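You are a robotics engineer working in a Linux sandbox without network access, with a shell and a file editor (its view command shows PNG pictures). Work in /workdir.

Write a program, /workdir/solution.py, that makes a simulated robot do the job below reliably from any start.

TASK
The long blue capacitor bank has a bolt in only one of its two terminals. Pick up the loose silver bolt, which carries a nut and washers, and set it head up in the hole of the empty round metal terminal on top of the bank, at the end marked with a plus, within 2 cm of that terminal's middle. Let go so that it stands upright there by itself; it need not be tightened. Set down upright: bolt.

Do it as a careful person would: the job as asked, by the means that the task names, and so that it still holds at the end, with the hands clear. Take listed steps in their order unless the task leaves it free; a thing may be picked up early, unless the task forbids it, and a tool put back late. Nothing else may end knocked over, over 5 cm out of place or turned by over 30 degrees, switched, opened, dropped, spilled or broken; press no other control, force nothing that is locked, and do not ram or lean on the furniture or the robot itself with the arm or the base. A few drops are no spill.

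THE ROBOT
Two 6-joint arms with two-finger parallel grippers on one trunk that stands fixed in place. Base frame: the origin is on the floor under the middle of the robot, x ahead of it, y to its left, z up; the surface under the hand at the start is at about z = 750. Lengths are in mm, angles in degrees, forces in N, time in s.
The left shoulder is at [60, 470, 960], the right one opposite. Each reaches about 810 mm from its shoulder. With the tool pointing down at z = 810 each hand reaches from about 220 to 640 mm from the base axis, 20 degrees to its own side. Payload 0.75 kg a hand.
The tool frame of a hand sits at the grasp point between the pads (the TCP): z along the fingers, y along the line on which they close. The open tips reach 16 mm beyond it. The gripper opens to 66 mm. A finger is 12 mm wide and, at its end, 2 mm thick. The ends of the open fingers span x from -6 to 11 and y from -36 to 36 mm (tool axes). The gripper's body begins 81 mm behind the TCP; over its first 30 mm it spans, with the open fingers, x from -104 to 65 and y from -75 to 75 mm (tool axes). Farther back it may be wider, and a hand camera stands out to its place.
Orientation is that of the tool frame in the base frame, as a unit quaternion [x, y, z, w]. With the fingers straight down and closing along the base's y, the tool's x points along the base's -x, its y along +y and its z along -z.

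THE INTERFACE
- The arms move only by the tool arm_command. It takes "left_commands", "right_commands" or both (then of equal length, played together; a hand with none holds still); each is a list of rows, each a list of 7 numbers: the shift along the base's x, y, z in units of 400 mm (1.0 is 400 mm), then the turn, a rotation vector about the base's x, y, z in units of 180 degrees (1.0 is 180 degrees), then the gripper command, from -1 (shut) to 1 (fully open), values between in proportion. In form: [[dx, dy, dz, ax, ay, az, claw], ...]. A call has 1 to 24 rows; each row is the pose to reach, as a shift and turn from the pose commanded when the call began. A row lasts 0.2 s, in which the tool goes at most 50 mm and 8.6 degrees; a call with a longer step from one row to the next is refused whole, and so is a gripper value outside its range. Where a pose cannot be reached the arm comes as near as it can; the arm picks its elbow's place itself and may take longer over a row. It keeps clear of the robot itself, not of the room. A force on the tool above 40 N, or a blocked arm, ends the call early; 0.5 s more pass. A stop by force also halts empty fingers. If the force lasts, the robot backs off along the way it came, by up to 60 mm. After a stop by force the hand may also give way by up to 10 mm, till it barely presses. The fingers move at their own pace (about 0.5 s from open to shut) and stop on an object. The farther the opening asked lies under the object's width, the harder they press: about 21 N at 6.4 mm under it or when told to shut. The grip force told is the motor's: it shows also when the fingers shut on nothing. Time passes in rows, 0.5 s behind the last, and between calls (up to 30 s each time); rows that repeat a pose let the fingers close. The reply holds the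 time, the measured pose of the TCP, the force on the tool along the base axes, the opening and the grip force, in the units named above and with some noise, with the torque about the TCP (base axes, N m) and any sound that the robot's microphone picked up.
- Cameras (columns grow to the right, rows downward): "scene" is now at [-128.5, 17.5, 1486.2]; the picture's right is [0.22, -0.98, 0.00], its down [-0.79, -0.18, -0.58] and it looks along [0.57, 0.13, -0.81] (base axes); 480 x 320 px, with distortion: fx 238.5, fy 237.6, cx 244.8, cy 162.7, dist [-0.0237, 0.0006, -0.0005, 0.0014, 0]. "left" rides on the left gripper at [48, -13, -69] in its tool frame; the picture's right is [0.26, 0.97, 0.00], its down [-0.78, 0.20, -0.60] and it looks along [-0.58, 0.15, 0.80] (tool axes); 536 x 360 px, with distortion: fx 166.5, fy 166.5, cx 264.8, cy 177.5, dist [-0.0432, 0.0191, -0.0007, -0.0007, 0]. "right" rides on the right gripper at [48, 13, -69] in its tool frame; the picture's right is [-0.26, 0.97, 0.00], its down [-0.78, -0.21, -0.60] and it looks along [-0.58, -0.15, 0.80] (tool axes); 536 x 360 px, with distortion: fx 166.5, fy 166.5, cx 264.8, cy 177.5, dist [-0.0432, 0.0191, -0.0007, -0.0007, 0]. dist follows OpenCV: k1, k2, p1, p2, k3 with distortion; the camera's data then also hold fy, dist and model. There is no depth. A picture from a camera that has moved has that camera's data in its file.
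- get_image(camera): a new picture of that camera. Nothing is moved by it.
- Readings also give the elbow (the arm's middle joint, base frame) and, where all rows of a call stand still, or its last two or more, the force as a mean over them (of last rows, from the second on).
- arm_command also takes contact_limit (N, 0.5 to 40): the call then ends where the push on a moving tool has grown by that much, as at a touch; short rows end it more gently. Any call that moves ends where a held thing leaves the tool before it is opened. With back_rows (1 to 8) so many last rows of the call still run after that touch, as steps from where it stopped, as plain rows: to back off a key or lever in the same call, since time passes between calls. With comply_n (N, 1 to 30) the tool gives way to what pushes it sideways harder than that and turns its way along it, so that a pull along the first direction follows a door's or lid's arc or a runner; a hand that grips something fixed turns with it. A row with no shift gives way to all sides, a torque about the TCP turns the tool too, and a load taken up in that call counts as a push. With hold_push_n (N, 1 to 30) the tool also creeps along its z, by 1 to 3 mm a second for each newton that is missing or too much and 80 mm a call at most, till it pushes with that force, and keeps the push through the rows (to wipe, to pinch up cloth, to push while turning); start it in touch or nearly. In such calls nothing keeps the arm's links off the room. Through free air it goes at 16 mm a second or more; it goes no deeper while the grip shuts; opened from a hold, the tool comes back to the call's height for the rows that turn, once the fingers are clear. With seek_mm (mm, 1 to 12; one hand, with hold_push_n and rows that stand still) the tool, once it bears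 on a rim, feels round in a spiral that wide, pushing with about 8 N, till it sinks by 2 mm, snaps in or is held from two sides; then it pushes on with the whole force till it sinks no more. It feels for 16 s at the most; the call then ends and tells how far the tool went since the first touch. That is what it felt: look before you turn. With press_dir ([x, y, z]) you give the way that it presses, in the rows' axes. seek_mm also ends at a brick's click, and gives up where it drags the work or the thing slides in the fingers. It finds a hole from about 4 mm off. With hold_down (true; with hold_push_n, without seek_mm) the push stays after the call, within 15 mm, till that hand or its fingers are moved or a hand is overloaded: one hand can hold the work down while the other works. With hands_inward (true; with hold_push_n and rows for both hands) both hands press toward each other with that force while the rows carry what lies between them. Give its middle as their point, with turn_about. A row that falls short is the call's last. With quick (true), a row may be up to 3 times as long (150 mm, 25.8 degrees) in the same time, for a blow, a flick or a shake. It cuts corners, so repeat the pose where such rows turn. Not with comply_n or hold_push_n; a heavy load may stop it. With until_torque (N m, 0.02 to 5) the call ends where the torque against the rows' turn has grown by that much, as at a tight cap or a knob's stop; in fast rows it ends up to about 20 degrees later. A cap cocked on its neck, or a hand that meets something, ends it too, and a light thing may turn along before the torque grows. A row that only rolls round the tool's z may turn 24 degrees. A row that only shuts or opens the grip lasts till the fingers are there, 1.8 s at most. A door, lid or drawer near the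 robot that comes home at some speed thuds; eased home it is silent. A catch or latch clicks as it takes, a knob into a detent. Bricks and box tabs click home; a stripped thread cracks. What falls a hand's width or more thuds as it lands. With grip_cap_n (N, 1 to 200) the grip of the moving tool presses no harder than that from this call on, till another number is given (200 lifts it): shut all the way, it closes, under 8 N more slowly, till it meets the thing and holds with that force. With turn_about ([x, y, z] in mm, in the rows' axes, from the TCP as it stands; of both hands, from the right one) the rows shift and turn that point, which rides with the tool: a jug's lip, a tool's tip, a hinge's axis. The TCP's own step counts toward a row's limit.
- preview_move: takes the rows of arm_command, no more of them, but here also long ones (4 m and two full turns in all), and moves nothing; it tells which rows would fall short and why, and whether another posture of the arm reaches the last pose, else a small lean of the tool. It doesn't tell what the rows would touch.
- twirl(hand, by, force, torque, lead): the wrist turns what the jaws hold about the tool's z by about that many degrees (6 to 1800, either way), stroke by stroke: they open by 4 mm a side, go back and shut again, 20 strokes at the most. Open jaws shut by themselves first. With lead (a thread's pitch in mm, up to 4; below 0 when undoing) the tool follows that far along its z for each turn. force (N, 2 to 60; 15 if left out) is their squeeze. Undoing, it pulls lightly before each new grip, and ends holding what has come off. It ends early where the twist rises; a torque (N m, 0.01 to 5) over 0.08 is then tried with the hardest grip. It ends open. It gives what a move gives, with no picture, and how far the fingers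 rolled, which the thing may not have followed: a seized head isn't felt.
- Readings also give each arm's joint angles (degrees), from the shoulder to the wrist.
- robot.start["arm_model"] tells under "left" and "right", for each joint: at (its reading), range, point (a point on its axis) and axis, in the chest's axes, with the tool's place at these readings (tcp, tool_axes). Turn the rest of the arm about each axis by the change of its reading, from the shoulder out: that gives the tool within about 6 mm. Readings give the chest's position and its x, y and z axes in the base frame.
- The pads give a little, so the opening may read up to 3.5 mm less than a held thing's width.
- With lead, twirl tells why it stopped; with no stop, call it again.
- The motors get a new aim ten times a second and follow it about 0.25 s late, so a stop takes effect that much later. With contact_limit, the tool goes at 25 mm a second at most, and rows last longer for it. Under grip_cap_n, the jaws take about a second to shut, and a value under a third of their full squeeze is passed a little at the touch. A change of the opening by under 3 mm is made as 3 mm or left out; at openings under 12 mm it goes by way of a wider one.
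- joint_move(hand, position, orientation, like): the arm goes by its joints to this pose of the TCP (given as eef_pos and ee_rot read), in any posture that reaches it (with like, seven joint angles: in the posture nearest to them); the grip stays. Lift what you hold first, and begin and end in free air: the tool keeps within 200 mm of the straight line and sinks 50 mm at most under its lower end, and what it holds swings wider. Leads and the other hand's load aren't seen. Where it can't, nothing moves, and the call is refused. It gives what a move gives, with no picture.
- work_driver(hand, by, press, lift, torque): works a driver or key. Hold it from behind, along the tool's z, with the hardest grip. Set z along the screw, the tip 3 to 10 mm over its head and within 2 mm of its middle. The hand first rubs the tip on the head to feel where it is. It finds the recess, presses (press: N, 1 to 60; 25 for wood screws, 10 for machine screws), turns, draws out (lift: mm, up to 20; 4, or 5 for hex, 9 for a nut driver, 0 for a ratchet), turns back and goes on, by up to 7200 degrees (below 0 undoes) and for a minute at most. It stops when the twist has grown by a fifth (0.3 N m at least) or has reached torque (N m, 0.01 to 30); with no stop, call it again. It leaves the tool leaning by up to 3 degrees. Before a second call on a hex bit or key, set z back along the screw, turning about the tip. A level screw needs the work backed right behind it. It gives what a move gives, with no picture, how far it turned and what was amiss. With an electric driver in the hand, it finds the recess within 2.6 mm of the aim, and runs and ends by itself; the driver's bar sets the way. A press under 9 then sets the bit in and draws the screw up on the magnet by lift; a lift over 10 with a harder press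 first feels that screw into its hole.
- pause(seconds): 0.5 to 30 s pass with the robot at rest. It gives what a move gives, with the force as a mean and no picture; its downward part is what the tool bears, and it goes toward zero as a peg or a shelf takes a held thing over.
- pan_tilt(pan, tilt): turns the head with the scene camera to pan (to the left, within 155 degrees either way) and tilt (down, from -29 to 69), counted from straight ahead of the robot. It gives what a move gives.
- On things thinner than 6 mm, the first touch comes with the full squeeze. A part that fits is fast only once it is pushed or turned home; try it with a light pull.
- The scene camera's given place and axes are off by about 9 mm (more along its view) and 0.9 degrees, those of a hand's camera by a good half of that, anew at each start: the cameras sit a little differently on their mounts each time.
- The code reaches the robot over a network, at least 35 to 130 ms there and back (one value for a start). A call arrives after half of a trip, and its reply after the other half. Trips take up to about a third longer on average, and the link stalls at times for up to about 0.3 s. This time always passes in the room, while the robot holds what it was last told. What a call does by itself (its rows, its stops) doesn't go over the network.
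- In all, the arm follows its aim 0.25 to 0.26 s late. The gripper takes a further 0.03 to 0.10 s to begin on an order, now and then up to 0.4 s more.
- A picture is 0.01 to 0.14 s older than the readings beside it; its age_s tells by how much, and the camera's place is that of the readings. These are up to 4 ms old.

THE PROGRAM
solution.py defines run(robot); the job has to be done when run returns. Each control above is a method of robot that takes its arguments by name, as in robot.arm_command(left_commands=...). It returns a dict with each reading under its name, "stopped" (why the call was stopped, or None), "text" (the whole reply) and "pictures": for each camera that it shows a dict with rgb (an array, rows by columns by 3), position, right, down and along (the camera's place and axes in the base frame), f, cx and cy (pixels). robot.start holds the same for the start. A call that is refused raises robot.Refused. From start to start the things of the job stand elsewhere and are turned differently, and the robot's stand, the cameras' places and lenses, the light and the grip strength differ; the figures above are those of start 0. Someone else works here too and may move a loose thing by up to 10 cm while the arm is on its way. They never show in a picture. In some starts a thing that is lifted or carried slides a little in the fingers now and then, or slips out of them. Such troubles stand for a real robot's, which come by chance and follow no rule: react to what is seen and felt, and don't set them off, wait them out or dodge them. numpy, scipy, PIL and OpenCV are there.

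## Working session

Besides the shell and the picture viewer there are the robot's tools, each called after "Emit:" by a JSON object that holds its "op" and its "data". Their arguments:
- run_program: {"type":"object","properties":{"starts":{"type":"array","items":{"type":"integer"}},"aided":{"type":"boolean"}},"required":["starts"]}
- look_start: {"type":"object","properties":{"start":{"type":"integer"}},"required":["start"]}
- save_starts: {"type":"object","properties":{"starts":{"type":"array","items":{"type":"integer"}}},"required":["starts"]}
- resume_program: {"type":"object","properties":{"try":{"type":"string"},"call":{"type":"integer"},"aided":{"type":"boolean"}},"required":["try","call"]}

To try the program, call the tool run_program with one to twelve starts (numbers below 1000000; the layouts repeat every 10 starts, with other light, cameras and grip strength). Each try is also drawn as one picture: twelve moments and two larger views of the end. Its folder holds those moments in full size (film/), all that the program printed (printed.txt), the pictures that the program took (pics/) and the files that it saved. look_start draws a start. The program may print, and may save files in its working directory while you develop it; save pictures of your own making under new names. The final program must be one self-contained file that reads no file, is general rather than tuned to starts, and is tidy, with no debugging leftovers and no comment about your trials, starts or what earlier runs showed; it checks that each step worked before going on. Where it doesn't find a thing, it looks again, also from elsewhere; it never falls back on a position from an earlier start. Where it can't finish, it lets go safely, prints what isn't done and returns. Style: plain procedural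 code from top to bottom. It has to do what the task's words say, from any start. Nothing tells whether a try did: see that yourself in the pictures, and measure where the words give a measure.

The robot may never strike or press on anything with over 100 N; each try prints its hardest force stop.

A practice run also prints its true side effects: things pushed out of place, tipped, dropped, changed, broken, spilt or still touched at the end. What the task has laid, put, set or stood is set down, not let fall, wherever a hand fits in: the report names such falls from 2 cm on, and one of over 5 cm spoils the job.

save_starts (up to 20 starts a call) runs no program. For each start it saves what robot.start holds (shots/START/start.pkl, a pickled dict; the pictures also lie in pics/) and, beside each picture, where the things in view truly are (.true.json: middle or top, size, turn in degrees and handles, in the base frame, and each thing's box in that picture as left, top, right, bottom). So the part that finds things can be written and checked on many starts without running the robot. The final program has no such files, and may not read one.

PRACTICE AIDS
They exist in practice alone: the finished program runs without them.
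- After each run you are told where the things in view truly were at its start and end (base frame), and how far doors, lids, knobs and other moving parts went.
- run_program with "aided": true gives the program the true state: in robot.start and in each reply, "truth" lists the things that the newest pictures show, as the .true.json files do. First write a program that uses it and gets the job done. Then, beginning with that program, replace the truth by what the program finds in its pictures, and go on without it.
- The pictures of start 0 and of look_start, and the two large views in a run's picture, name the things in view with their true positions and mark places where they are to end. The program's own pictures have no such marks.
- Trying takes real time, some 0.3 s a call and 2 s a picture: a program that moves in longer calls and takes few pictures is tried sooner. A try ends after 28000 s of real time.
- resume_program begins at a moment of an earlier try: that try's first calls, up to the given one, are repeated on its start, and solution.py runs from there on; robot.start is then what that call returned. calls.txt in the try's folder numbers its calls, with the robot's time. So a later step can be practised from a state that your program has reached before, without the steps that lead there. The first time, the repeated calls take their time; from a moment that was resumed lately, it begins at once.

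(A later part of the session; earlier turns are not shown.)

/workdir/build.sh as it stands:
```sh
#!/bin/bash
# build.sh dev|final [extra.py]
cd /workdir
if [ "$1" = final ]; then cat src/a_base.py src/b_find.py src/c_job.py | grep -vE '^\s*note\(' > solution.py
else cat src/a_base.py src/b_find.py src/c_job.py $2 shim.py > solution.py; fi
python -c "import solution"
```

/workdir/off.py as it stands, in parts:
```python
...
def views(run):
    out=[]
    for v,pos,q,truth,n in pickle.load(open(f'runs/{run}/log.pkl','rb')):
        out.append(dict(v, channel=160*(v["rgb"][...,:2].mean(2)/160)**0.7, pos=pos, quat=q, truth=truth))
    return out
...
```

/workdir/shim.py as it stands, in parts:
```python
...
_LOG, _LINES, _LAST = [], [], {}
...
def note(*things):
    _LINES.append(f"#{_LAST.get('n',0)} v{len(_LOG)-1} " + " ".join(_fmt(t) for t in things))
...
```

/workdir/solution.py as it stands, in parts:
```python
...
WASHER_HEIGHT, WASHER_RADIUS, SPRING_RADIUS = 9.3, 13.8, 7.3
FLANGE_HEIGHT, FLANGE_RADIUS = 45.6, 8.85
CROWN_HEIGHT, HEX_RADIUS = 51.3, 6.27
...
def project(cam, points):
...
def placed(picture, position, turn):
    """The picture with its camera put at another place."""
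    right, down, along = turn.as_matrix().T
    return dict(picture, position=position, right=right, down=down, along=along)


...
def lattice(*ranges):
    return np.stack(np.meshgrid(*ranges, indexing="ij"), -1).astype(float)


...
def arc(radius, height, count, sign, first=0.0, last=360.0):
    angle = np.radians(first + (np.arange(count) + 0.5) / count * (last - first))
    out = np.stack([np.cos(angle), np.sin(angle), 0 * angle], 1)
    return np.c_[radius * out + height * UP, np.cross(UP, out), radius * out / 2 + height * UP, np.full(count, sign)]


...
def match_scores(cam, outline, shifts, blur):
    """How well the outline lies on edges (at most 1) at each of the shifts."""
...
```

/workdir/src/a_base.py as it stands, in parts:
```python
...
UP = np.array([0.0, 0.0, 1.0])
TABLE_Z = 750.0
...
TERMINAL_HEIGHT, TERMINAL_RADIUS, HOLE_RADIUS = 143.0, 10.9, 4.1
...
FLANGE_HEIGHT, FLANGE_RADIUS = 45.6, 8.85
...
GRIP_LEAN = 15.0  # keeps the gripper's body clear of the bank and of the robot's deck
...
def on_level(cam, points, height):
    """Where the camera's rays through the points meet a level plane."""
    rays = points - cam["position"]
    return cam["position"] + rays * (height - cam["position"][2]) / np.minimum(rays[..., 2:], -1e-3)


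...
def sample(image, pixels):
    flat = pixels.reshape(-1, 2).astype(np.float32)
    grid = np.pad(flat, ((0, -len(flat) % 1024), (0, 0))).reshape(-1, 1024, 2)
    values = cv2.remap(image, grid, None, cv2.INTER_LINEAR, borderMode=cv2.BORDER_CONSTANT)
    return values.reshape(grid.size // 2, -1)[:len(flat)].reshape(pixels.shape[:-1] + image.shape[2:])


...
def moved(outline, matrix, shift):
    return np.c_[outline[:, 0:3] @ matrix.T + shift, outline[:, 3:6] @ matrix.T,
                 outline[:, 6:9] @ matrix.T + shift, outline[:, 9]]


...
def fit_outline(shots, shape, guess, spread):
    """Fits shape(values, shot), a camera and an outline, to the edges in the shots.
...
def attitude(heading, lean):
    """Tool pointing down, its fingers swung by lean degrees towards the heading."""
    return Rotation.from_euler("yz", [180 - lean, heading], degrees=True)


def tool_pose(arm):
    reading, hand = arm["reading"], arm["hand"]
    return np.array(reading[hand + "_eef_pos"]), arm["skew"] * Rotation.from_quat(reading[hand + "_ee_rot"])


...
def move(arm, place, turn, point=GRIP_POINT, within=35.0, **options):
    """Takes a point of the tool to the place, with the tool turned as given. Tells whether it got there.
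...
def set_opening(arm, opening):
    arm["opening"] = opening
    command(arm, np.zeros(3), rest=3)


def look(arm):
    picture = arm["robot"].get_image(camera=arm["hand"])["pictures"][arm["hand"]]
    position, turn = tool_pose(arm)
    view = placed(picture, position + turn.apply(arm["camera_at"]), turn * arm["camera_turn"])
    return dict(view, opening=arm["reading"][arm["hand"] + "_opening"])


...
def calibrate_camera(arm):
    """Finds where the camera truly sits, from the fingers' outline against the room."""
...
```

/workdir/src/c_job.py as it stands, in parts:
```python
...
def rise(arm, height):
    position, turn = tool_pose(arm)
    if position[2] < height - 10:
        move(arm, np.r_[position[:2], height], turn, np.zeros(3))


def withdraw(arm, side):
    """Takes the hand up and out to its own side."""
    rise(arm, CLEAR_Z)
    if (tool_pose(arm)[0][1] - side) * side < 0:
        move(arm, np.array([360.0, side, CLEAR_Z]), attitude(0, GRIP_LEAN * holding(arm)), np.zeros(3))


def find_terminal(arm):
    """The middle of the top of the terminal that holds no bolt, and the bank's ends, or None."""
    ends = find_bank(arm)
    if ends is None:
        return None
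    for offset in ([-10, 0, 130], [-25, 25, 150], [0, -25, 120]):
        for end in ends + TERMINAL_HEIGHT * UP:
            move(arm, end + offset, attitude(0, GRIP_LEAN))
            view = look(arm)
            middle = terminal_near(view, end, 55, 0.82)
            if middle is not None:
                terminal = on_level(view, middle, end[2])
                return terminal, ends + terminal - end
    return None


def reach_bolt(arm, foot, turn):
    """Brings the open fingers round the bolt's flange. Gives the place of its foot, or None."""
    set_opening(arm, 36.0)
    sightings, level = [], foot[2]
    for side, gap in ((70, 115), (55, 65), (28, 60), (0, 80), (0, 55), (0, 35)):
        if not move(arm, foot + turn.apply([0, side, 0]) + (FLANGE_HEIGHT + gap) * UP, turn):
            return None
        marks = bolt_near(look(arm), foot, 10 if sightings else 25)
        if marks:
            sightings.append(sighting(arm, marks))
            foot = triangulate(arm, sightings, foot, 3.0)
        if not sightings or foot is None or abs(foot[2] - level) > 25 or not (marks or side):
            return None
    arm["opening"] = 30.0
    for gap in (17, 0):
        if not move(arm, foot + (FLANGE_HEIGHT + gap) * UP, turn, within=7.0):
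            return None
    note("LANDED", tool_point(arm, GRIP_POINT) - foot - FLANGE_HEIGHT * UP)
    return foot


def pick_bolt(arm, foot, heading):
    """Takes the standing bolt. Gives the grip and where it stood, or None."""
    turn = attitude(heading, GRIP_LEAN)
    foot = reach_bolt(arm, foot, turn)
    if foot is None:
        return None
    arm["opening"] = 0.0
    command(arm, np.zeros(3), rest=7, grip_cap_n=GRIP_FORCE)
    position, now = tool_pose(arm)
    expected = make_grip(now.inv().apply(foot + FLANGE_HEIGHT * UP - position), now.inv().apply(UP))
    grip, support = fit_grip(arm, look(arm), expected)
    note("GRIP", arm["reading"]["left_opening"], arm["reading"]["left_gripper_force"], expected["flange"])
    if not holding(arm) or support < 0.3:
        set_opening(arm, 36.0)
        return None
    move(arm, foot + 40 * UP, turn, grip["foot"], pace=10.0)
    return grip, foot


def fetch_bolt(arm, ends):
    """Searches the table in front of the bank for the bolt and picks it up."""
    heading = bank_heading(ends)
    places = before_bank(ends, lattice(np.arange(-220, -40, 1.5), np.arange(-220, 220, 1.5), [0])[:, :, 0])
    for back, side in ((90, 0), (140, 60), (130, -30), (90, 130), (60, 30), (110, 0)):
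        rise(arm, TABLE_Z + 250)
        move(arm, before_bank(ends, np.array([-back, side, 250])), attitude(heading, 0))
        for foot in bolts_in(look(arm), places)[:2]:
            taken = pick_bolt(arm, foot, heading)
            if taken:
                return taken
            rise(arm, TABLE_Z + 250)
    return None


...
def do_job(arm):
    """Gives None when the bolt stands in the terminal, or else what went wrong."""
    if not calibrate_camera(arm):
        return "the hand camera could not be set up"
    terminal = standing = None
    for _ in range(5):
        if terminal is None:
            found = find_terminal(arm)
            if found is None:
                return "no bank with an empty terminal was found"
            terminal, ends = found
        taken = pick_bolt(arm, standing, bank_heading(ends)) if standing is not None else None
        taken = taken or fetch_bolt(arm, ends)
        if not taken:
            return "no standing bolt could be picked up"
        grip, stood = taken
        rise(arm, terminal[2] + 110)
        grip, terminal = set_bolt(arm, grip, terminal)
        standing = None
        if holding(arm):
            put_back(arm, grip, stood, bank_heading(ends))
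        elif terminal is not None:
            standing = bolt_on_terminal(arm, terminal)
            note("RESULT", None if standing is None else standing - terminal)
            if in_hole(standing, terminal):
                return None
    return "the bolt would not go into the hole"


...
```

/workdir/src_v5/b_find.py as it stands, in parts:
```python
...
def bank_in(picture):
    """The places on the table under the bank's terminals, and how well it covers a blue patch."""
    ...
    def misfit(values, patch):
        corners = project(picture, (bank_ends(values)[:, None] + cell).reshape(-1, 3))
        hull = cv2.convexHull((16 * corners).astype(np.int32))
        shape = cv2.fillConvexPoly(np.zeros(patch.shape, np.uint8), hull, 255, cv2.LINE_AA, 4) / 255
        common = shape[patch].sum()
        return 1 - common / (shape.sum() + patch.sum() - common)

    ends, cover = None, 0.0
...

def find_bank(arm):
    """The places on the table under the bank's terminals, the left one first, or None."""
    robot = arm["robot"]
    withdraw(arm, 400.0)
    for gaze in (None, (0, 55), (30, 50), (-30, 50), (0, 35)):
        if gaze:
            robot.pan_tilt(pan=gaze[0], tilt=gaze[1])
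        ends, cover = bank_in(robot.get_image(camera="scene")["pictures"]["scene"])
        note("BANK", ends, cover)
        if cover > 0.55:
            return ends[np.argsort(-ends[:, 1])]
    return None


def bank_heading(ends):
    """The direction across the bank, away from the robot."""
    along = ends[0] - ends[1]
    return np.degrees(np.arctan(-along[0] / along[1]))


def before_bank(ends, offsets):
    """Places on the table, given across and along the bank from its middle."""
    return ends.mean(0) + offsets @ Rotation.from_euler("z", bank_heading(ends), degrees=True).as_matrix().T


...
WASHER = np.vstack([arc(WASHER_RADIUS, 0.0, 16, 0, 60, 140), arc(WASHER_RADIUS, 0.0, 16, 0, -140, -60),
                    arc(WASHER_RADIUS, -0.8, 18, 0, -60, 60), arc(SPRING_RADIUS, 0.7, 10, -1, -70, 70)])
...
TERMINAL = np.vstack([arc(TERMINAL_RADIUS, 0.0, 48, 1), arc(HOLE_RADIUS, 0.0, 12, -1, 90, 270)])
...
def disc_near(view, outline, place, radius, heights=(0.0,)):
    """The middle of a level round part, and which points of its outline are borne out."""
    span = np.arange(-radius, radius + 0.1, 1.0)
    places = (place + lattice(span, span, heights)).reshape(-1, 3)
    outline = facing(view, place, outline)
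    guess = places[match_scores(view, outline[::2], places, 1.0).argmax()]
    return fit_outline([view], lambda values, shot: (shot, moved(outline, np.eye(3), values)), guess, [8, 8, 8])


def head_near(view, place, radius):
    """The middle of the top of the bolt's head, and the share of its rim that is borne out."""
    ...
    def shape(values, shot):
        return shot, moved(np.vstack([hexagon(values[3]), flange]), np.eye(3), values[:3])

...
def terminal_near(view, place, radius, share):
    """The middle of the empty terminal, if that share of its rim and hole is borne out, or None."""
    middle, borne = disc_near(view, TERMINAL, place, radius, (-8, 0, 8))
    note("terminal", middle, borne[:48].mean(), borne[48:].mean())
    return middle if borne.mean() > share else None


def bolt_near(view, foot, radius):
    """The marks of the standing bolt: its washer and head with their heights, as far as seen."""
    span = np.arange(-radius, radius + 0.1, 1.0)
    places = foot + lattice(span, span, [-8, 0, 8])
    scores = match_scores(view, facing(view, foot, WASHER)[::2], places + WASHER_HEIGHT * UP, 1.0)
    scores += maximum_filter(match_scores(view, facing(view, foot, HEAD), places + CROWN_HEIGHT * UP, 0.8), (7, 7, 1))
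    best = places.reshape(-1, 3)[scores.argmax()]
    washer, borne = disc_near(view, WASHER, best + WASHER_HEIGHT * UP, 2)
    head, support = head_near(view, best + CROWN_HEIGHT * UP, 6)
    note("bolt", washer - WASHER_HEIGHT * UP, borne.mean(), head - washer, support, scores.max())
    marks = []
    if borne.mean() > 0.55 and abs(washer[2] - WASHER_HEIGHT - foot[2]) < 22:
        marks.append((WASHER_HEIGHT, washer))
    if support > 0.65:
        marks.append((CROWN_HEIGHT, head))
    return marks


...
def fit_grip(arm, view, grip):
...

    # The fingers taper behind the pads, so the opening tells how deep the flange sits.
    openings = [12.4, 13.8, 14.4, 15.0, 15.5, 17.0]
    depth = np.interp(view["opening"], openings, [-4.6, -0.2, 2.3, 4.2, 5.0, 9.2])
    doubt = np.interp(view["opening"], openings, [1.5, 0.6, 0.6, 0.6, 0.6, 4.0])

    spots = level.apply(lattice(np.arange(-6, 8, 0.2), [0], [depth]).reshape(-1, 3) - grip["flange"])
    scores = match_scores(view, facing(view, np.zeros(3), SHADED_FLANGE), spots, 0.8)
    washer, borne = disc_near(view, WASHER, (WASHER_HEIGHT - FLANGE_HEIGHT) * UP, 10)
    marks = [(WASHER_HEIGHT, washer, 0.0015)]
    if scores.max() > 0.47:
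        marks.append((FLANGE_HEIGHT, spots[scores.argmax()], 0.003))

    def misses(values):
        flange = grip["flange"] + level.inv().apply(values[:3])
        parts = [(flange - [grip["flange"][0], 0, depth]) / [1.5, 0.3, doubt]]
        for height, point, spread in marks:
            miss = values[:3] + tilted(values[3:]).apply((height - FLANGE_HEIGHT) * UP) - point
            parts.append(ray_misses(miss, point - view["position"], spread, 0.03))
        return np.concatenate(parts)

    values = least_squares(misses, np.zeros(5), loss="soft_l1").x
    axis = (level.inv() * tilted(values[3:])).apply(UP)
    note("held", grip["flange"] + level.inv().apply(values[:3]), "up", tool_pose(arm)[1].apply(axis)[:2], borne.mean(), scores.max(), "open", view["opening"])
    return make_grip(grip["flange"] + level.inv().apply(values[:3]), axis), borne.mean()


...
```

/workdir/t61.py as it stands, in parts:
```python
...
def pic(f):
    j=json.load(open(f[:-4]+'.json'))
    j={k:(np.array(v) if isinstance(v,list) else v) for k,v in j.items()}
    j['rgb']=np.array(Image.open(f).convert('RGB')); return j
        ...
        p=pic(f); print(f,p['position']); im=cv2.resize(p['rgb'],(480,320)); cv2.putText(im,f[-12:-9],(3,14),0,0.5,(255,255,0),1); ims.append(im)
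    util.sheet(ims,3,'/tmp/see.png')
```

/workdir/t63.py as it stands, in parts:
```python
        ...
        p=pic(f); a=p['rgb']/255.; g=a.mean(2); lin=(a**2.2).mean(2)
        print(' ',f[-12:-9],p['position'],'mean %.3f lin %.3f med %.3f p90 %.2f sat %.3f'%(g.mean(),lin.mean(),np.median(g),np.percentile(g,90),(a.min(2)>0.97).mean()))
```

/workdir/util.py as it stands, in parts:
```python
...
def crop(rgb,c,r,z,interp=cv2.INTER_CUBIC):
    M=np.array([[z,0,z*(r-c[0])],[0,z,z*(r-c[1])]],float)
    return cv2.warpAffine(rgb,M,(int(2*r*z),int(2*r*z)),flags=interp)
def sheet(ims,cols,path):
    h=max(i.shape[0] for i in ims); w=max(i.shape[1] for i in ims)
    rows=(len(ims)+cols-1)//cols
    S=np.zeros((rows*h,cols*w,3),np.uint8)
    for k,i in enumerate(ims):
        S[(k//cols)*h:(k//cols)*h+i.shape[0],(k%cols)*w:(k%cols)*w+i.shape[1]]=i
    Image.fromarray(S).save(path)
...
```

```bash
cd /workdir && cat > t64.py <<'E'
from t61 import *
import os
R=[]
for d in glob.glob('shots/*')+glob.glob('runs/*_start*'):
    s=int(d.split('/')[1].split('start')[-1])
    f=d+'/pics/000_left.png'
    if not os.path.exists(f) or s in [r[0] for r in R]: continue
    o=[s]
    for c in ('left','right','scene'):
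        a=np.array(Image.open(d+f'/pics/000_{c}.png').convert('RGB'))/255.
        o+=[(a**2.2).mean(),(a.min(2)>0.97).mean()]
    R.append(o)
R=np.array(R); print(len(R))
np.set_printoptions(precision=3)
print(np.percentile(R[:,1:],[0,5,25,50,75,95,100],axis=0))
for r in R[np.argsort(-R[:,2])][:14]: print(int(r[0]),r[1:])
print()
for r in R[np.argsort(R[:,1])][:8]: print(int(r[0]),r[1:])
print(np.corrcoef(R[:,1::2].T))
ims=[]
for r in list(R[np.argsort(-R[:,2])][:12])+list(R[np.argsort(R[:,1])][:4]):
    s=int(r[0]); f=(glob.glob(f'shots/{s}/pics/000_left.png')+glob.glob(f'runs/*_start{s}/pics/000_left.png'))[0]
    im=cv2.resize(np.array(Image.open(f).convert('RGB')),(335,225),interpolation=cv2.INTER_AREA); cv2.putText(im,str(s),(3,214),0,0.6,(255,255,0),1); ims.append(im)
util.sheet(ims,4,'/tmp/see.png')
E
python t64.py
```

```text
174
[[0.054 0.    0.044 0.    0.034 0.   ]
 [0.077 0.    0.083 0.    0.079 0.   ]
 [0.095 0.    0.105 0.    0.093 0.   ]
 [0.112 0.001 0.121 0.    0.106 0.   ]
 [0.126 0.001 0.141 0.001 0.123 0.   ]
 [0.154 0.003 0.176 0.002 0.159 0.004]
 [0.24  0.052 0.212 0.005 0.19  0.011]]
8827 [0.24  0.052 0.176 0.002 0.15  0.002]
1070 [0.14  0.007 0.112 0.    0.099 0.   ]
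14 [0.154 0.005 0.196 0.005 0.155 0.006]
1076 [0.131 0.005 0.102 0.    0.102 0.   ]
1040 [0.154 0.004 0.172 0.001 0.114 0.   ]
139 [0.152 0.004 0.131 0.    0.146 0.002]
1017 [0.139 0.004 0.119 0.001 0.104 0.   ]
3170 [0.16  0.004 0.193 0.002 0.142 0.008]
7743 [0.168 0.003 0.167 0.    0.177 0.001]
1005 [0.166 0.003 0.168 0.    0.152 0.001]
1028 [0.191 0.003 0.166 0.    0.125 0.   ]
1016 [0.13  0.003 0.109 0.    0.121 0.003]
113 [0.165 0.003 0.187 0.001 0.155 0.   ]
1096 [0.141 0.003 0.105 0.    0.087 0.   ]

1025 [0.054 0.    0.119 0.001 0.117 0.001]
1053 [0.067 0.    0.081 0.    0.101 0.   ]
1033 [0.067 0.    0.083 0.    0.093 0.   ]
1009 [0.068 0.    0.099 0.    0.089 0.   ]
101 [0.069 0.    0.102 0.    0.117 0.002]
1080 [0.072 0.    0.154 0.001 0.108 0.001]
1067 [0.072 0.    0.095 0.    0.081 0.   ]
1020 [0.073 0.    0.092 0.    0.086 0.   ]
[[1.    0.488 0.346]
 [0.488 1.    0.448]
 [0.346 0.448 1.   ]]
```

View /tmp/see.png

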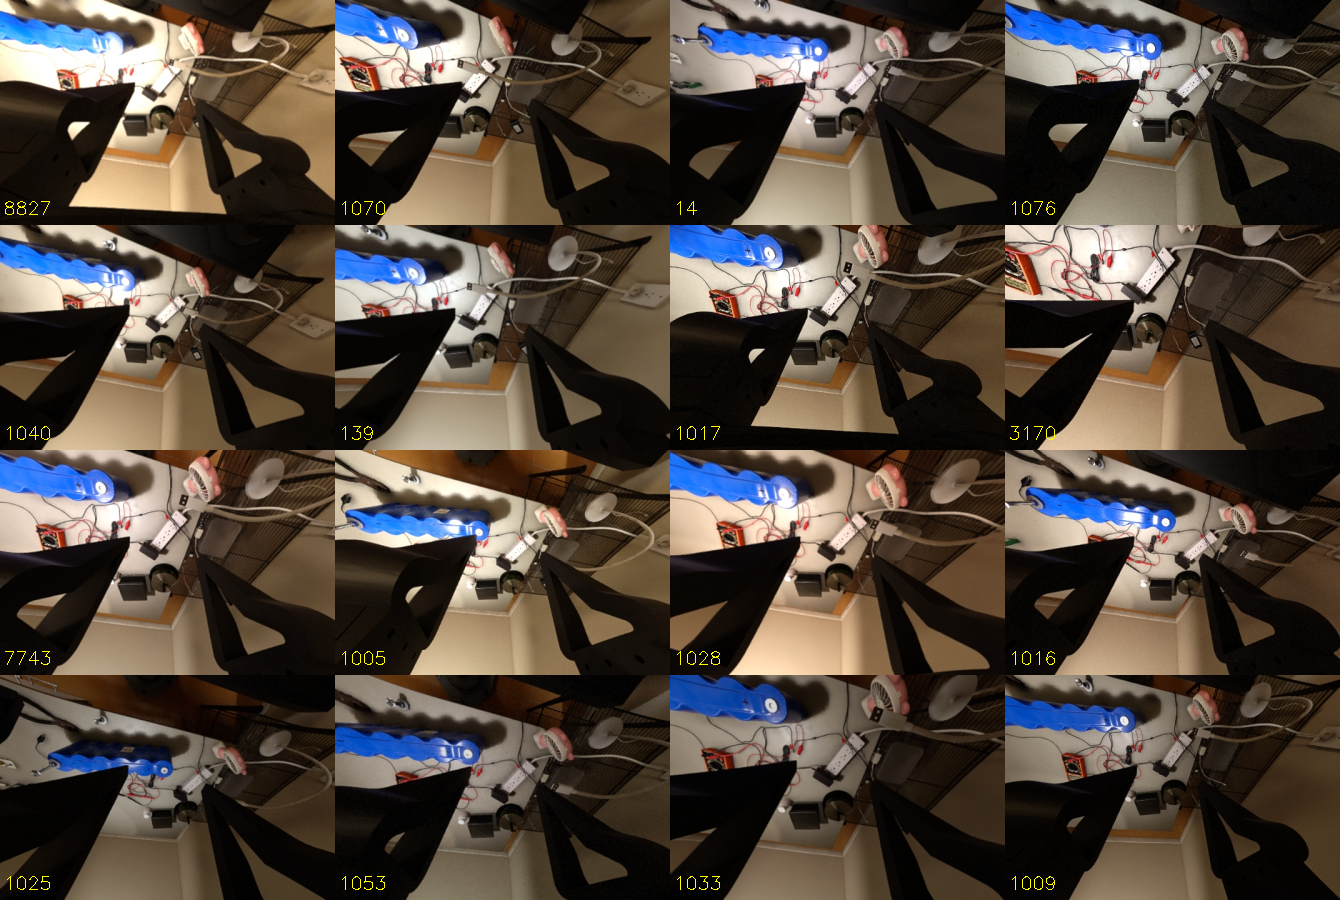

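```bash
cd /workdir && cp solution.py solution_v5.txt && python - <<'E'
import re
p='src/b_find.py'; s=open(p).read()
s=s.replace('''        return 1 - common / (shape.sum() + patch.sum() - common)
''','''        return 1 - common / (max(cv2.contourArea(hull) / 256, shape.sum()) + patch.sum() - common)
''')
open(p,'w').write(s)
E
./build.sh final; cat > t65.py <<'E'
from t61 import *
import os,pickle
from multiprocessing import Pool
BANK={0:(335,49),4:(335,49),6:(335,49),7:(335,49),1:(385,49),2:(385,49),8:(385,49),3:(385,99),5:(435,49),9:(335,99)}
def job(a):
    s,f=a; p=pic(f); cv2.setNumThreads(1)
    ends,cover=S.bank_in(p)
    err=np.linalg.norm(ends.mean(0)[:2]-BANK[s%10]) if ends is not None else -1
    # the same with the bank painted out
    B=np.r_[BANK[s%10],750]; pts=np.array([B+[dx,dy,dz] for dx in(-70,70) for dy in(-210,210) for dz in (0,150)])
    q=dict(p,rgb=cv2.fillConvexPoly(p['rgb'].copy(),cv2.convexHull(S.project(p,pts).astype(np.int32)),(128,128,128)))
    e2,c2=S.bank_in(q)
    return s,f,cover,err,c2
if __name__=='__main__':
    J={}
    for d in glob.glob('shots/*')+glob.glob('runs/*_start*'):
        s=int(d.split('/')[1].split('start')[-1])
        fs=sorted(glob.glob(d+'/pics/*_scene.png'))
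        if fs and (s not in J or len(fs)>1): J[s]=fs[min(1,len(fs)-1)]
    R=Pool(os.cpu_count()).map(job,list(J.items()))
    clear=np.array([not r[1].endswith('000_scene.png') for r in R]); A=np.array([r[2:] for r in R])
    np.set_printoptions(precision=2)
    for m in (clear,~clear): print(m.sum()); print(np.percentile(A[m],[0,5,50,95,100],axis=0).T)
    for r in sorted(R,key=lambda r:r[2]-r[4])[:8]: print(r[1],np.array(r[2:]))
    for r in sorted(R,key=lambda r:-r[3])[:5]: print(r[1],np.array(r[2:]))
E
nproc; time python t65.py
```

```text
2
76
[[ 0.72  0.74  0.78  0.82  0.85]
 [ 1.5   2.91 15.63 31.18 37.9 ]
 [ 0.    0.    0.06  0.34  0.38]]
98
[[ 0.7   0.74  0.79  0.84  0.85]
 [ 0.28  5.87 16.56 34.99 50.19]
 [ 0.    0.    0.09  0.32  0.38]]
shots/1093/pics/000_scene.png [ 0.7  23.32  0.31]
runs/015_start10/pics/001_scene.png [ 0.72 23.69  0.31]
runs/061_start90532/pics/014_scene.png [0.76 1.5  0.35]
shots/1060/pics/000_scene.png [0.79 6.86 0.37]
runs/060_start200/pics/014_scene.png [0.8  3.7  0.38]
runs/057_start111/pics/014_scene.png [ 0.79 25.71  0.36]
shots/1096/pics/000_scene.png [ 0.8  19.31  0.37]
shots/1039/pics/000_scene.png [0.77 8.26 0.33]
shots/1031/pics/000_scene.png [ 0.8  50.19  0.12]
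shots/1088/pics/000_scene.png [ 0.84 49.02  0.11]
shots/1037/pics/000_scene.png [ 0.84 44.35  0.  ]
shots/1099/pics/000_scene.png [ 0.77 38.09  0.  ]
runs/047_start23/pics/014_scene.png [ 0.85 37.9   0.32]
real	0m8.339s
user	0m15.062s
sys	0m0.443s
```

```bash
cd /workdir && cat > x_glare.py <<'E'


def do_job(arm):
    calibrate_camera(arm)
    terminal, ends = find_terminal(arm)
    heading = bank_heading(ends)
    for back, side in ((90, 0), (90, -130), (60, -80), (130, -100), (90, 130)):
        move(arm, before_bank(ends, np.array([-back, side, 250])), attitude(heading, 0))
        look(arm)
    foot = np.array(_LAST["truth"]["plus terminal bolt"]["centre"]) - 26 * UP
    turn = attitude(heading, GRIP_LEAN)
    set_opening(arm, 36.0)
    for way in (-1, 1):
        for side, gap in ((70, 115), (55, 65), (28, 60), (0, 80), (0, 55), (0, 35)):
            move(arm, foot + turn.apply([0, way * side, 0]) + (FLANGE_HEIGHT + gap) * UP, turn)
            bolt_near(look(arm), foot, 25)
        rise(arm, TABLE_Z + 200)
    return "probe"
E
./build.sh dev x_glare.py; cat off.py; cat see.py
```

```text
import solution as S, pickle, numpy as np
def views(run):
    out=[]
    for v,pos,q,truth,n in pickle.load(open(f'runs/{run}/log.pkl','rb')):
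        out.append(dict(v, channel=160*(v["rgb"][...,:2].mean(2)/160)**0.7, pos=pos, quat=q, truth=truth))
    return out
def flush(pat=''):
    for l in S._LINES:
        if pat in l: print(l.split(' ',2)[2][:150])
    S._LINES.clear()
import sys, pickle, numpy as np, cv2, util
from PIL import Image
def show(run, idx, out='/tmp/see.png', cols=2, z=1.0, g=0.7):
    L=pickle.load(open(f'runs/{run}/log.pkl','rb'))
    ims=[]
    for i in idx:
        im=util.gam(L[i][0]['rgb'],g)
        if z!=1: im=cv2.resize(im,None,fx=z,fy=z,interpolation=cv2.INTER_CUBIC)
        cv2.putText(im,f'v{i}',(5,20),0,0.6,(255,255,0),2)
        ims.append(im)
    util.sheet(ims,cols,out)
if __name__=='__main__':
    show(sys.argv[1],[int(a) for a in sys.argv[2].split(',')],cols=int(sys.argv[3]) if len(sys.argv)>3 else 2,z=float(sys.argv[4]) if len(sys.argv)>4 else 1.0)
```

Emit:
{"op": "run_program", "data": {"starts": [8827], "aided": true}}

```text
start 8827: the program ran to its end; ended at 65 s after 51 calls; force stops 0; side effects: none; picture: runs/067_start8827/film.png
truly, at the start (base frame, mm): plus terminal bolt middle [236.0, 2.0, 776.0], turned -88.0 degrees; supercapacitor bank middle [335.0, 49.0, 821.0], turned -82.0 degrees; minus terminal bolt middle [359.0, -117.0, 919.0], turned -82.0 degrees; minus terminal nut middle [359.0, -117.0, 900.0], turned to 90.0 degrees (shut 0.0, open 12470.0); minus terminal washer middle [359.0, -117.0, 894.0], slid to -0.0 (shut 0.0, open 43.0); plus terminal nut middle [236.0, 2.0, 765.0], turned to 90.0 degrees (shut 0.0, open 7862.0); plus terminal washer middle [236.0, 2.0, 758.0], slid to -0.2 (shut 0.0, open 27.0); adapter minus wire middle [430.0, 66.0, 752.0]; black meter lead middle [466.0, 22.0, 762.0]; red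 meter lead middle [468.0, 43.0, 764.0]; red banana plug middle [504.0, -49.0, 783.0], turned -97.0 degrees; black banana plug middle [501.0, -68.0, 783.0], turned -97.0 degrees; pliers handle middle [267.0, -197.0, 756.0], turned to 5.0 degrees (shut 0.0, open 34.0); pliers middle [288.0, -199.0, 756.0], turned 81.0 degrees; hand fan middle [246.0, 428.0, 831.0], turned 51.0 degrees; adapter plus wire middle [414.0, 140.0, 754.0]
truly, at the end (base frame, mm): plus terminal bolt middle [236.0, 2.0, 776.0], turned -88.0 degrees; supercapacitor bank middle [335.0, 49.0, 821.0], turned -82.0 degrees; fan rotor middle [246.0, 428.0, 858.0], turned to -0.0 degrees (shut 0.0, open 360.0); hand fan middle [246.0, 428.0, 831.0], turned 51.0 degrees; power adapter middle [486.0, 322.0, 791.0], turned -115.0 degrees; fan button middle [260.0, 417.0, 792.0], slid to -0.0 (shut 0.0, open 2.0); minus terminal bolt middle [359.0, -117.0, 919.0], turned -82.0 degrees; power strip middle [427.0, 374.0, 766.0], turned -115.0 degrees; minus terminal nut middle [359.0, -117.0, 900.0], turned to 90.0 degrees (shut 0.0, open 12470.0); minus terminal washer middle [359.0, -117.0, 894.0], slid to -0.0 (shut 0.0, open 43.0); adapter cord middle [488.0, 238.0, 771.0]; adapter plus wire middle [405.0, 223.0, 755.0]; red alligator clip lever middle [428.0, 230.0, 756.0], turned to -0.0 degrees (shut 0.0, open 38.0); red alligator clip middle [423.0, 225.0, 756.0], turned -15.0 degrees; load resistor middle [380.0, -430.0, 757.0], turned -78.0 degrees; fan stand middle [246.0, 428.0, 763.0], turned 51.0 degrees
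truly, parts that move: minus terminal nut turns from 0 (shut) to 12470 (open) degrees: 90 at the start, 90 to 90 on the way, 90 at the end; minus terminal washer slides from 0 (shut) to 43 (open) mm: -0 at the start, -0 to -0 on the way, -0 at the end; plus terminal nut turns from 0 (shut) to 7862 (open) degrees: 90 at the start, 90 to 90 on the way, 90 at the end; plus terminal washer slides from 0 (shut) to 27 (open) mm: -0.2 at the start, -0.2 to -0.2 on the way, -0.2 at the end; pliers handle turns from 0 (shut) to 34 (open) degrees: 5 at the start, 5 to 5 on the way, 5 at the end; black alligator clip lever turns from 0 (shut) to 38 (open) degrees: -0 at the start, -0 to -0 on the way, -0 at the end; red alligator clip lever turns from 0 (shut) to 38 (open) degrees: -0 at the start, -0 to -0 on the way, -0 at the end; fan rotor turns from 0 (shut) to 360 (open) degrees: -0 at the start, -0 to -0 on the way, -0 at the end
The bolt is not set: probe.
```

```bash
cd /workdir && grep -E " (bolt|terminal|BANK|mount)" runs/067_start8827/notes.txt | cut -c1-130; cat > t66.py <<'E'
import off,util,sys,cv2,numpy as np, solution as S
V=off.views(sys.argv[1]); B=np.array(eval(sys.argv[2]),float); ims=[]
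for i in range(int(sys.argv[3]),len(V)):
    v=V[i]; u=S.project(v,B+[0,0,28]); d=np.linalg.norm(v['position']-B); r=166*42/(d-25)
    im=util.crop(v['rgb'],u,r,115/r); cv2.putText(im,f'v{i}',(3,14),0,0.5,(255,0,0),1); ims.append(im)
util.sheet(ims,6,'/tmp/see.png')
E
python t66.py 067_start8827 '(236,2,750)' 3
```

```text
#7 v1 mount [50.5 -15.7 -78.5] 1.0
#10 v1 BANK [[371.5 -117.8 750.0] [325.9 194.9 750.0]] 0.756
#12 v2 terminal [314.1 207.3 903.7] 1.0 0.417
#25 v8 bolt [236.7 -3.0 767.2] 0.483 [4.5 7.5 24.2] 0.000 0.863
#27 v9 bolt [231.5 -7.2 776.0] 0.350 [9.5 11.2 14.3] 0.708 0.975
#29 v10 bolt [238.1 0.871 759.8] 0.617 [4.3 4.0 28.4] 0.708 1.2
#31 v11 bolt [238.2 2.2 761.2] 0.383 [6.5 3.3 23.6] 0.625 0.930
#33 v12 bolt [237.1 1.9 762.3] 0.367 [7.5 3.5 23.3] 0.667 0.995
#35 v13 bolt [238.2 2.4 756.5] 0.467 [4.4 2.0 31.8] 0.000 0.834
#38 v14 bolt [221.6 1.1 742.0] 0.283 [-6.7 -3.6 42.1] 0.000 0.736
#40 v15 bolt [236.4 6.9 763.5] 0.350 [8.1 -4.0 22.9] 0.333 0.926
#42 v16 bolt [236.5 4.4 762.5] 0.333 [7.7 -0.318 24.3] 0.417 0.919
#44 v17 bolt [236.2 2.1 766.6] 0.367 [8.7 3.9 18.4] 0.667 0.918
#46 v18 bolt [235.3 0.983 766.5] 0.333 [8.8 4.3 20.0] 0.667 0.969
#48 v19 bolt [239.3 3.2 753.9] 0.567 [3.4 1.4 34.0] 0.000 0.825
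```

View /tmp/see.png

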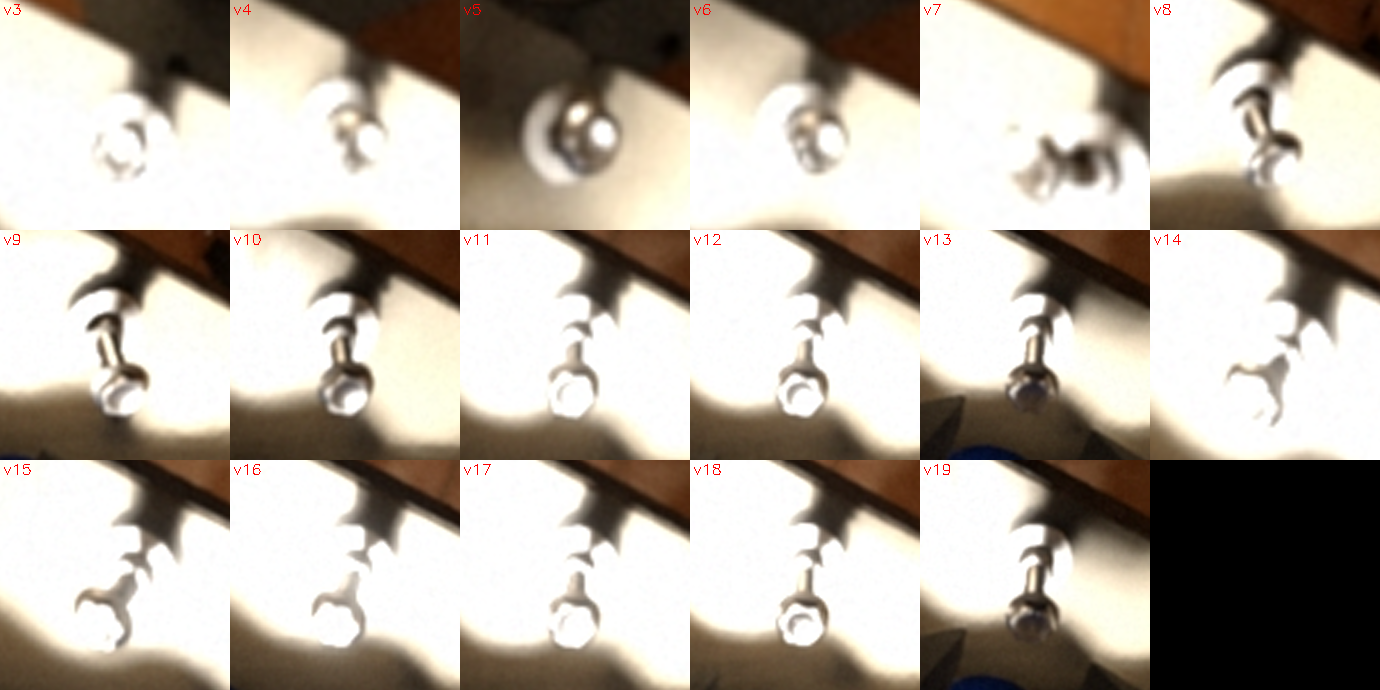

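```bash
cd /workdir && cat > t67.py <<'E'
from t61 import *
import off
from solution import *
V=off.views('067_start8827'); n=pic(sorted(glob.glob('runs/067_start8827/pics/*_left.png'))[3]); c=V[2]
M=lambda p:np.c_[p['right'],p['down'],p['along']]
dR=M(n).T@M(c); dp=M(n).T@(c['position']-n['position'])
def cal(p): return placed(p,p['position']+M(p)@dp,Rotation.from_matrix(M(p)@dR))
ends=np.array([[313,206,750.],[357,-107,750.]])
places = before_bank(ends, lattice(np.arange(-220, -40, 1.5), np.arange(-220, 220, 1.5), [0])[:, :, 0])
def survey(view):
    head = np.vstack([arc(HEX_RADIUS + 0.35, CROWN_HEIGHT, 12, 1), arc(FLANGE_RADIUS, FLANGE_HEIGHT, 12, 0)])
    w = match_scores(view, arc(WASHER_RADIUS, WASHER_HEIGHT, 24, 0), places, 0.8)
    scores = w+maximum_filter(match_scores(view, head, places, 0.8), 5)
    peaks = (scores == maximum_filter(scores, 31))
    o=np.argsort(-scores[peaks])[:4]
    return ' '.join('(%d,%d %.2f w%.2f)'%(p[0],p[1],s,ww) for p,s,ww in zip(places[peaks][o],scores[peaks][o],w[peaks][o]))
if __name__=='__main__':
  for f in sorted(glob.glob('runs/061_start8827/pics/*_left.png'))[4:]:
    v=cal(pic(f)); print(f[-12:-9],v['position'],survey(v))
  for i in range(3,10): print(i,V[i]['position'],survey(V[i]))
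E
python t67.py
```

```text
018 [ 208.8   12.7 1070.8] (278,-179 0.84 w0.49) (227,228 0.78 w0.41) (221,20 0.72 w0.31) (249,131 0.69 w0.36)
021 [ 203.  -109.9  987.9] (227,-2 0.87 w0.43) (263,-170 0.80 w0.35) (296,-125 0.80 w0.58) (201,131 0.75 w0.33)
027 [151.  276.6 997.3] (229,235 0.70 w0.38) (229,188 0.54 w0.34) (270,124 0.52 w0.33) (279,83 0.49 w0.27)
030 [ 148.6   69.7 1080.4] (263,-158 0.91 w0.37) (296,-117 0.83 w0.61) (207,238 0.82 w0.48) (207,192 0.74 w0.52)
034 [ 187.8 -117.   973.9] (296,-125 0.82 w0.58) (228,-20 0.81 w0.41) (259,-172 0.81 w0.33) (294,-154 0.74 w0.48)
039 [222.2 -73.4 972.7] (232,-14 0.95 w0.50) (204,160 0.80 w0.52) (271,-24 0.74 w0.40) (282,-87 0.72 w0.38)
043 [ 169.8  -24.3 1066. ] (267,-180 0.88 w0.42) (297,-121 0.83 w0.63) (297,-150 0.79 w0.48) (202,-179 0.75 w0.41)
046 [ 189.4 -111.1  998.9] (227,-2 0.84 w0.45) (266,-182 0.82 w0.35) (296,-125 0.81 w0.59) (294,-152 0.74 w0.48)
051 [221.5 -77.5 970.4] (232,-15 0.88 w0.45) (204,139 0.76 w0.38) (280,-89 0.74 w0.38) (294,-152 0.70 w0.44)
055 [ 189.4  143.7 1077.2] (294,-111 0.89 w0.59) (230,20 0.82 w0.42) (206,150 0.79 w0.42) (227,236 0.77 w0.43)
058 [221.4 -67.4 972.3] (233,-14 0.90 w0.51) (204,149 0.81 w0.38) (294,-125 0.73 w0.54) (271,-22 0.71 w0.39)
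063 [157.   65.7 968.4] (292,-116 0.91 w0.63) (205,33 0.75 w0.32) (256,7 0.72 w0.33) (198,89 0.69 w0.34)
067 [ 231.3   50.9 1082.5] (231,171 0.81 w0.46) (232,30 0.80 w0.38) (233,-2 0.79 w0.44) (206,201 0.79 w0.46)
071 [152.9 217.5 987. ] (231,218 0.71 w0.40) (207,251 0.69 w0.34) (269,118 0.52 w0.33) (289,63 0.50 w0.30)
076 [130.8 247.9 980.4] (203,252 0.74 w0.33) (203,193 0.60 w0.33) (261,185 0.56 w0.31) (267,122 0.55 w0.36)
079 [ 189.2   12.2 1076.4] (276,-180 0.84 w0.49) (297,-141 0.81 w0.49) (225,240 0.77 w0.43) (220,18 0.75 w0.36)
083 [ 198.2 -110.   992.9] (227,-1 0.86 w0.45) (264,-170 0.80 w0.32) (296,-125 0.79 w0.58) (294,-152 0.75 w0.49)
088 [ 193.3 -111.8  990.4] (227,-2 0.88 w0.47) (296,-126 0.80 w0.58) (263,-173 0.80 w0.33) (294,-154 0.74 w0.48)
3 [ 210.1   14.  1072. ] (278,-179 0.86 w0.51) (227,239 0.78 w0.45) (249,133 0.73 w0.38) (224,20 0.71 w0.30)
4 [ 219.5  -68.2 1076.2] (276,-180 0.93 w0.43) (230,-10 0.85 w0.45) (222,235 0.79 w0.46) (298,-121 0.76 w0.60)
5 [ 245.9  -56.6 1079.6] (241,6 1.02 w0.62) (278,-180 0.86 w0.42) (186,245 0.82 w0.38) (224,234 0.80 w0.45)
6 [ 223.6  -65.8 1083.2] (278,-180 0.88 w0.42) (228,15 0.85 w0.39) (231,-11 0.84 w0.47) (223,229 0.79 w0.45)
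7 [ 188.8  145.3 1094.1] (296,-114 0.89 w0.58) (228,22 0.84 w0.41) (227,236 0.82 w0.45) (206,151 0.79 w0.42)
8 [179.2 -94.1 969.9] (260,-169 0.83 w0.33) (226,-1 0.82 w0.42) (296,-125 0.81 w0.61) (294,-152 0.74 w0.49)
9 [176.9 -75.3 921.9] (217,251 0.83 w0.40) (244,256 0.83 w0.36) (236,0 0.82 w0.36) (255,-168 0.81 w0.33)
```

```bash
cd /workdir && python - <<'E'
p='src/b_find.py'; s=open(p).read()
def rep(a,b):
    global s
    assert s.count(a)==1,(a,s.count(a)); s=s.replace(a,b)
i=s.index('def find_bank(arm):'); j=s.index('def bank_heading')
s=s[:i]+'''def find_bank(arm, gaze):
    """The places on the table under the bank's terminals, the left one first, or None."""
    withdraw(arm, 400.0)
    if gaze:
        arm["robot"].pan_tilt(pan=gaze[0], tilt=gaze[1])
    ends, cover = bank_in(arm["robot"].get_image(camera="scene")["pictures"]["scene"])
    note("BANK", ends, cover)
    return ends[np.argsort(-ends[:, 1])] if cover > 0.55 else None


'''+s[j:]
rep('''    """The middle of a level round part, and which points of its outline are borne out."""
''','''    """The middle of a level round part, and the share of its outline that is borne out.

    Points at which glare has burnt the picture white are left out of the count."""
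''')
rep('''    return fit_outline([view], lambda values, shot: (shot, moved(outline, np.eye(3), values)), guess, [8, 8, 8])
''','''    middle, borne = fit_outline([view], lambda values, shot: (shot, moved(outline, np.eye(3), values)), guess, 8.0)
    white = sample(cv2.erode(view["rgb"].min(2), np.ones((3, 3))), project(view, outline[:, :3] + middle)) > 235
    return middle, borne.sum() / max((borne | ~white).sum(), 0.55 * len(borne))
''')
rep('''    middle, borne = disc_near(view, TERMINAL, place, radius, (-8, 0, 8))
    note("terminal", middle, borne[:48].mean(), borne[48:].mean())
    return middle if borne.mean() > share else None
''','''    middle, support = disc_near(view, TERMINAL, place, radius, (-8, 0, 8))
    note("terminal", middle, support)
    return middle if support > share else None
''')
rep('''    washer, borne = disc_near(view, WASHER, best + WASHER_HEIGHT * UP, 2)
    head, support = head_near(view, best + CROWN_HEIGHT * UP, 6)
    note("bolt", washer - WASHER_HEIGHT * UP, borne.mean(), head - washer, support, scores.max())
    marks = []
    if borne.mean() > 0.55 and abs(washer[2] - WASHER_HEIGHT - foot[2]) < 22:
        marks.append((WASHER_HEIGHT, washer))
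    if support > 0.65:
''','''    washer, washer_support = disc_near(view, WASHER, best + WASHER_HEIGHT * UP, 2)
    head, head_support = head_near(view, best + CROWN_HEIGHT * UP, 6)
    note("bolt", washer - WASHER_HEIGHT * UP, washer_support, head - washer, head_support, scores.max())
    marks = []
    if washer_support > 0.55 and abs(washer[2] - WASHER_HEIGHT - foot[2]) < 22:
        marks.append((WASHER_HEIGHT, washer))
    if head_support > 0.65:
''')
rep('washer, borne = disc_near(view, WASHER, (WASHER_HEIGHT','washer, support = disc_near(view, WASHER, (WASHER_HEIGHT')
rep('tool_pose(arm)[1].apply(axis)[:2], borne.mean(), scores.max()','tool_pose(arm)[1].apply(axis)[:2], support, scores.max()')
rep('level.inv().apply(values[:3]), axis), borne.mean()','level.inv().apply(values[:3]), axis), support')
open(p,'w').write(s)

p='src/c_job.py'; s=open(p).read()
i=s.index('    ends = find_bank(arm)\n'); j=s.index('def reach_bolt')
s=s[:i]+'''    for gaze, offset, radius in ((None, [-10, 0, 130], 55), ((0, 55), [-25, -30, 150], 75),
                                 ((25, 50), [0, 25, 120], 75), ((-25, 50), [-10, -50, 130], 75),
                                 ((0, 35), [-30, 0, 120], 75)):
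        ends = find_bank(arm, gaze)
        if ends is None:
            continue
        for end in ends + TERMINAL_HEIGHT * UP:
            move(arm, end + offset, attitude(0, GRIP_LEAN))
            view = look(arm)
            middle = terminal_near(view, end, radius, 0.82)
            if middle is not None:
                terminal = on_level(view, middle, end[2])
                return terminal, ends + terminal - end
    return None


'''+s[j:]
rep('def reach_bolt(arm, foot, turn):\n    """Brings the open fingers round the bolt\'s flange. Gives the place of its foot, or None."""',
    'def reach_bolt(arm, foot, turn, flank):\n    """Brings the open fingers round the flange, from the left (flank 1) or right. Gives the foot\'s place or None."""')
rep('turn.apply([0, side, 0])','turn.apply([0, flank * side, 0])')
rep('def pick_bolt(arm, foot, heading):','def pick_bolt(arm, foot, heading, flank):')
rep('foot = reach_bolt(arm, foot, turn)','foot = reach_bolt(arm, foot, turn, flank)')
rep('''    """Searches the table in front of the bank for the bolt and picks it up."""
''','''    """Searches the table in front of the bank for the bolt and picks it up.

    Glare may hide the bolt from one side, so the search comes from the left and the right by turns."""
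''')
rep('''    for back, side in ((90, 0), (140, 60), (130, -30), (90, 130), (60, 30), (110, 0)):
''','''    for back, side, flank in ((90, 0, 1), (60, -80, -1), (140, 60, 1), (90, -130, -1),
                              (90, 130, 1), (60, -20, -1), (130, -30, 1), (60, 50, -1)):
''')
rep('taken = pick_bolt(arm, foot, heading)','taken = pick_bolt(arm, foot, heading, flank)')
rep('pick_bolt(arm, standing, bank_heading(ends))','pick_bolt(arm, standing, bank_heading(ends), 1)')
open(p,'w').write(s)
E
./build.sh dev; cat > t68.py <<'E'
import off,sys,re,numpy as np, solution as S
V=off.views('067_start8827')
for i in range(8,20):
    m=S.bolt_near(V[i],np.array([238,2,750.]),10)
    print(i,S._LINES[-1].split('bolt')[1],[ (h,np.round(S.on_level(V[i],p,750+h)[:2],1)) for h,p in m])
E
python t68.py
```

```text
8  [236.7 -3.0 767.2] 0.659 [4.5 7.5 24.2] 0.000 0.858 [(9.3, array([241.8,   5.1]))]
9  [231.5 -7.2 776.0] 0.636 [9.5 11.2 14.3] 0.708 0.975 [(51.3, array([240.1,   2.9]))]
10  [238.1 0.871 759.8] 0.925 [4.3 4.0 28.4] 0.708 1.2 [(9.3, array([242.,   4.])), (51.3, array([240.4,   3.3]))]
11  [238.2 2.2 761.2] 0.697 [6.5 3.3 23.6] 0.625 0.929 [(9.3, array([242.5,   3.9]))]
12  [237.1 1.9 762.3] 0.667 [7.5 3.5 23.3] 0.667 0.995 [(9.3, array([242.4,   3.9])), (51.3, array([241.,   4.]))]
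13  [238.2 2.4 756.5] 0.848 [4.4 2.0 31.8] 0.000 0.833 [(9.3, array([241.5,   3.7]))]
14  [237.3 8.9 768.9] 0.606 [9.4 -5.9 14.8] 0.000 0.725 [(9.3, array([244.4,   5.6]))]
15  [236.3 7.0 763.8] 0.636 [8.4 -4.1 22.3] 0.333 0.926 [(9.3, array([242.8,   4.8]))]
16  [236.5 4.4 762.5] 0.606 [7.7 -0.318 24.3] 0.417 0.918 [(9.3, array([242.4,   4.4]))]
17  [236.2 2.1 766.6] 0.667 [8.7 3.9 18.4] 0.667 0.917 [(9.3, array([242.9,   4.5])), (51.3, array([241.2,   4.7]))]
18  [235.3 0.983 766.5] 0.606 [8.8 4.3 20.0] 0.667 0.967 [(9.3, array([242.7,   3.9])), (51.3, array([240.8,   4. ]))]
19  [239.3 3.2 753.9] 0.919 [3.4 1.4 34.0] 0.000 0.823 [(9.3, array([241.3,   4. ]))]
```

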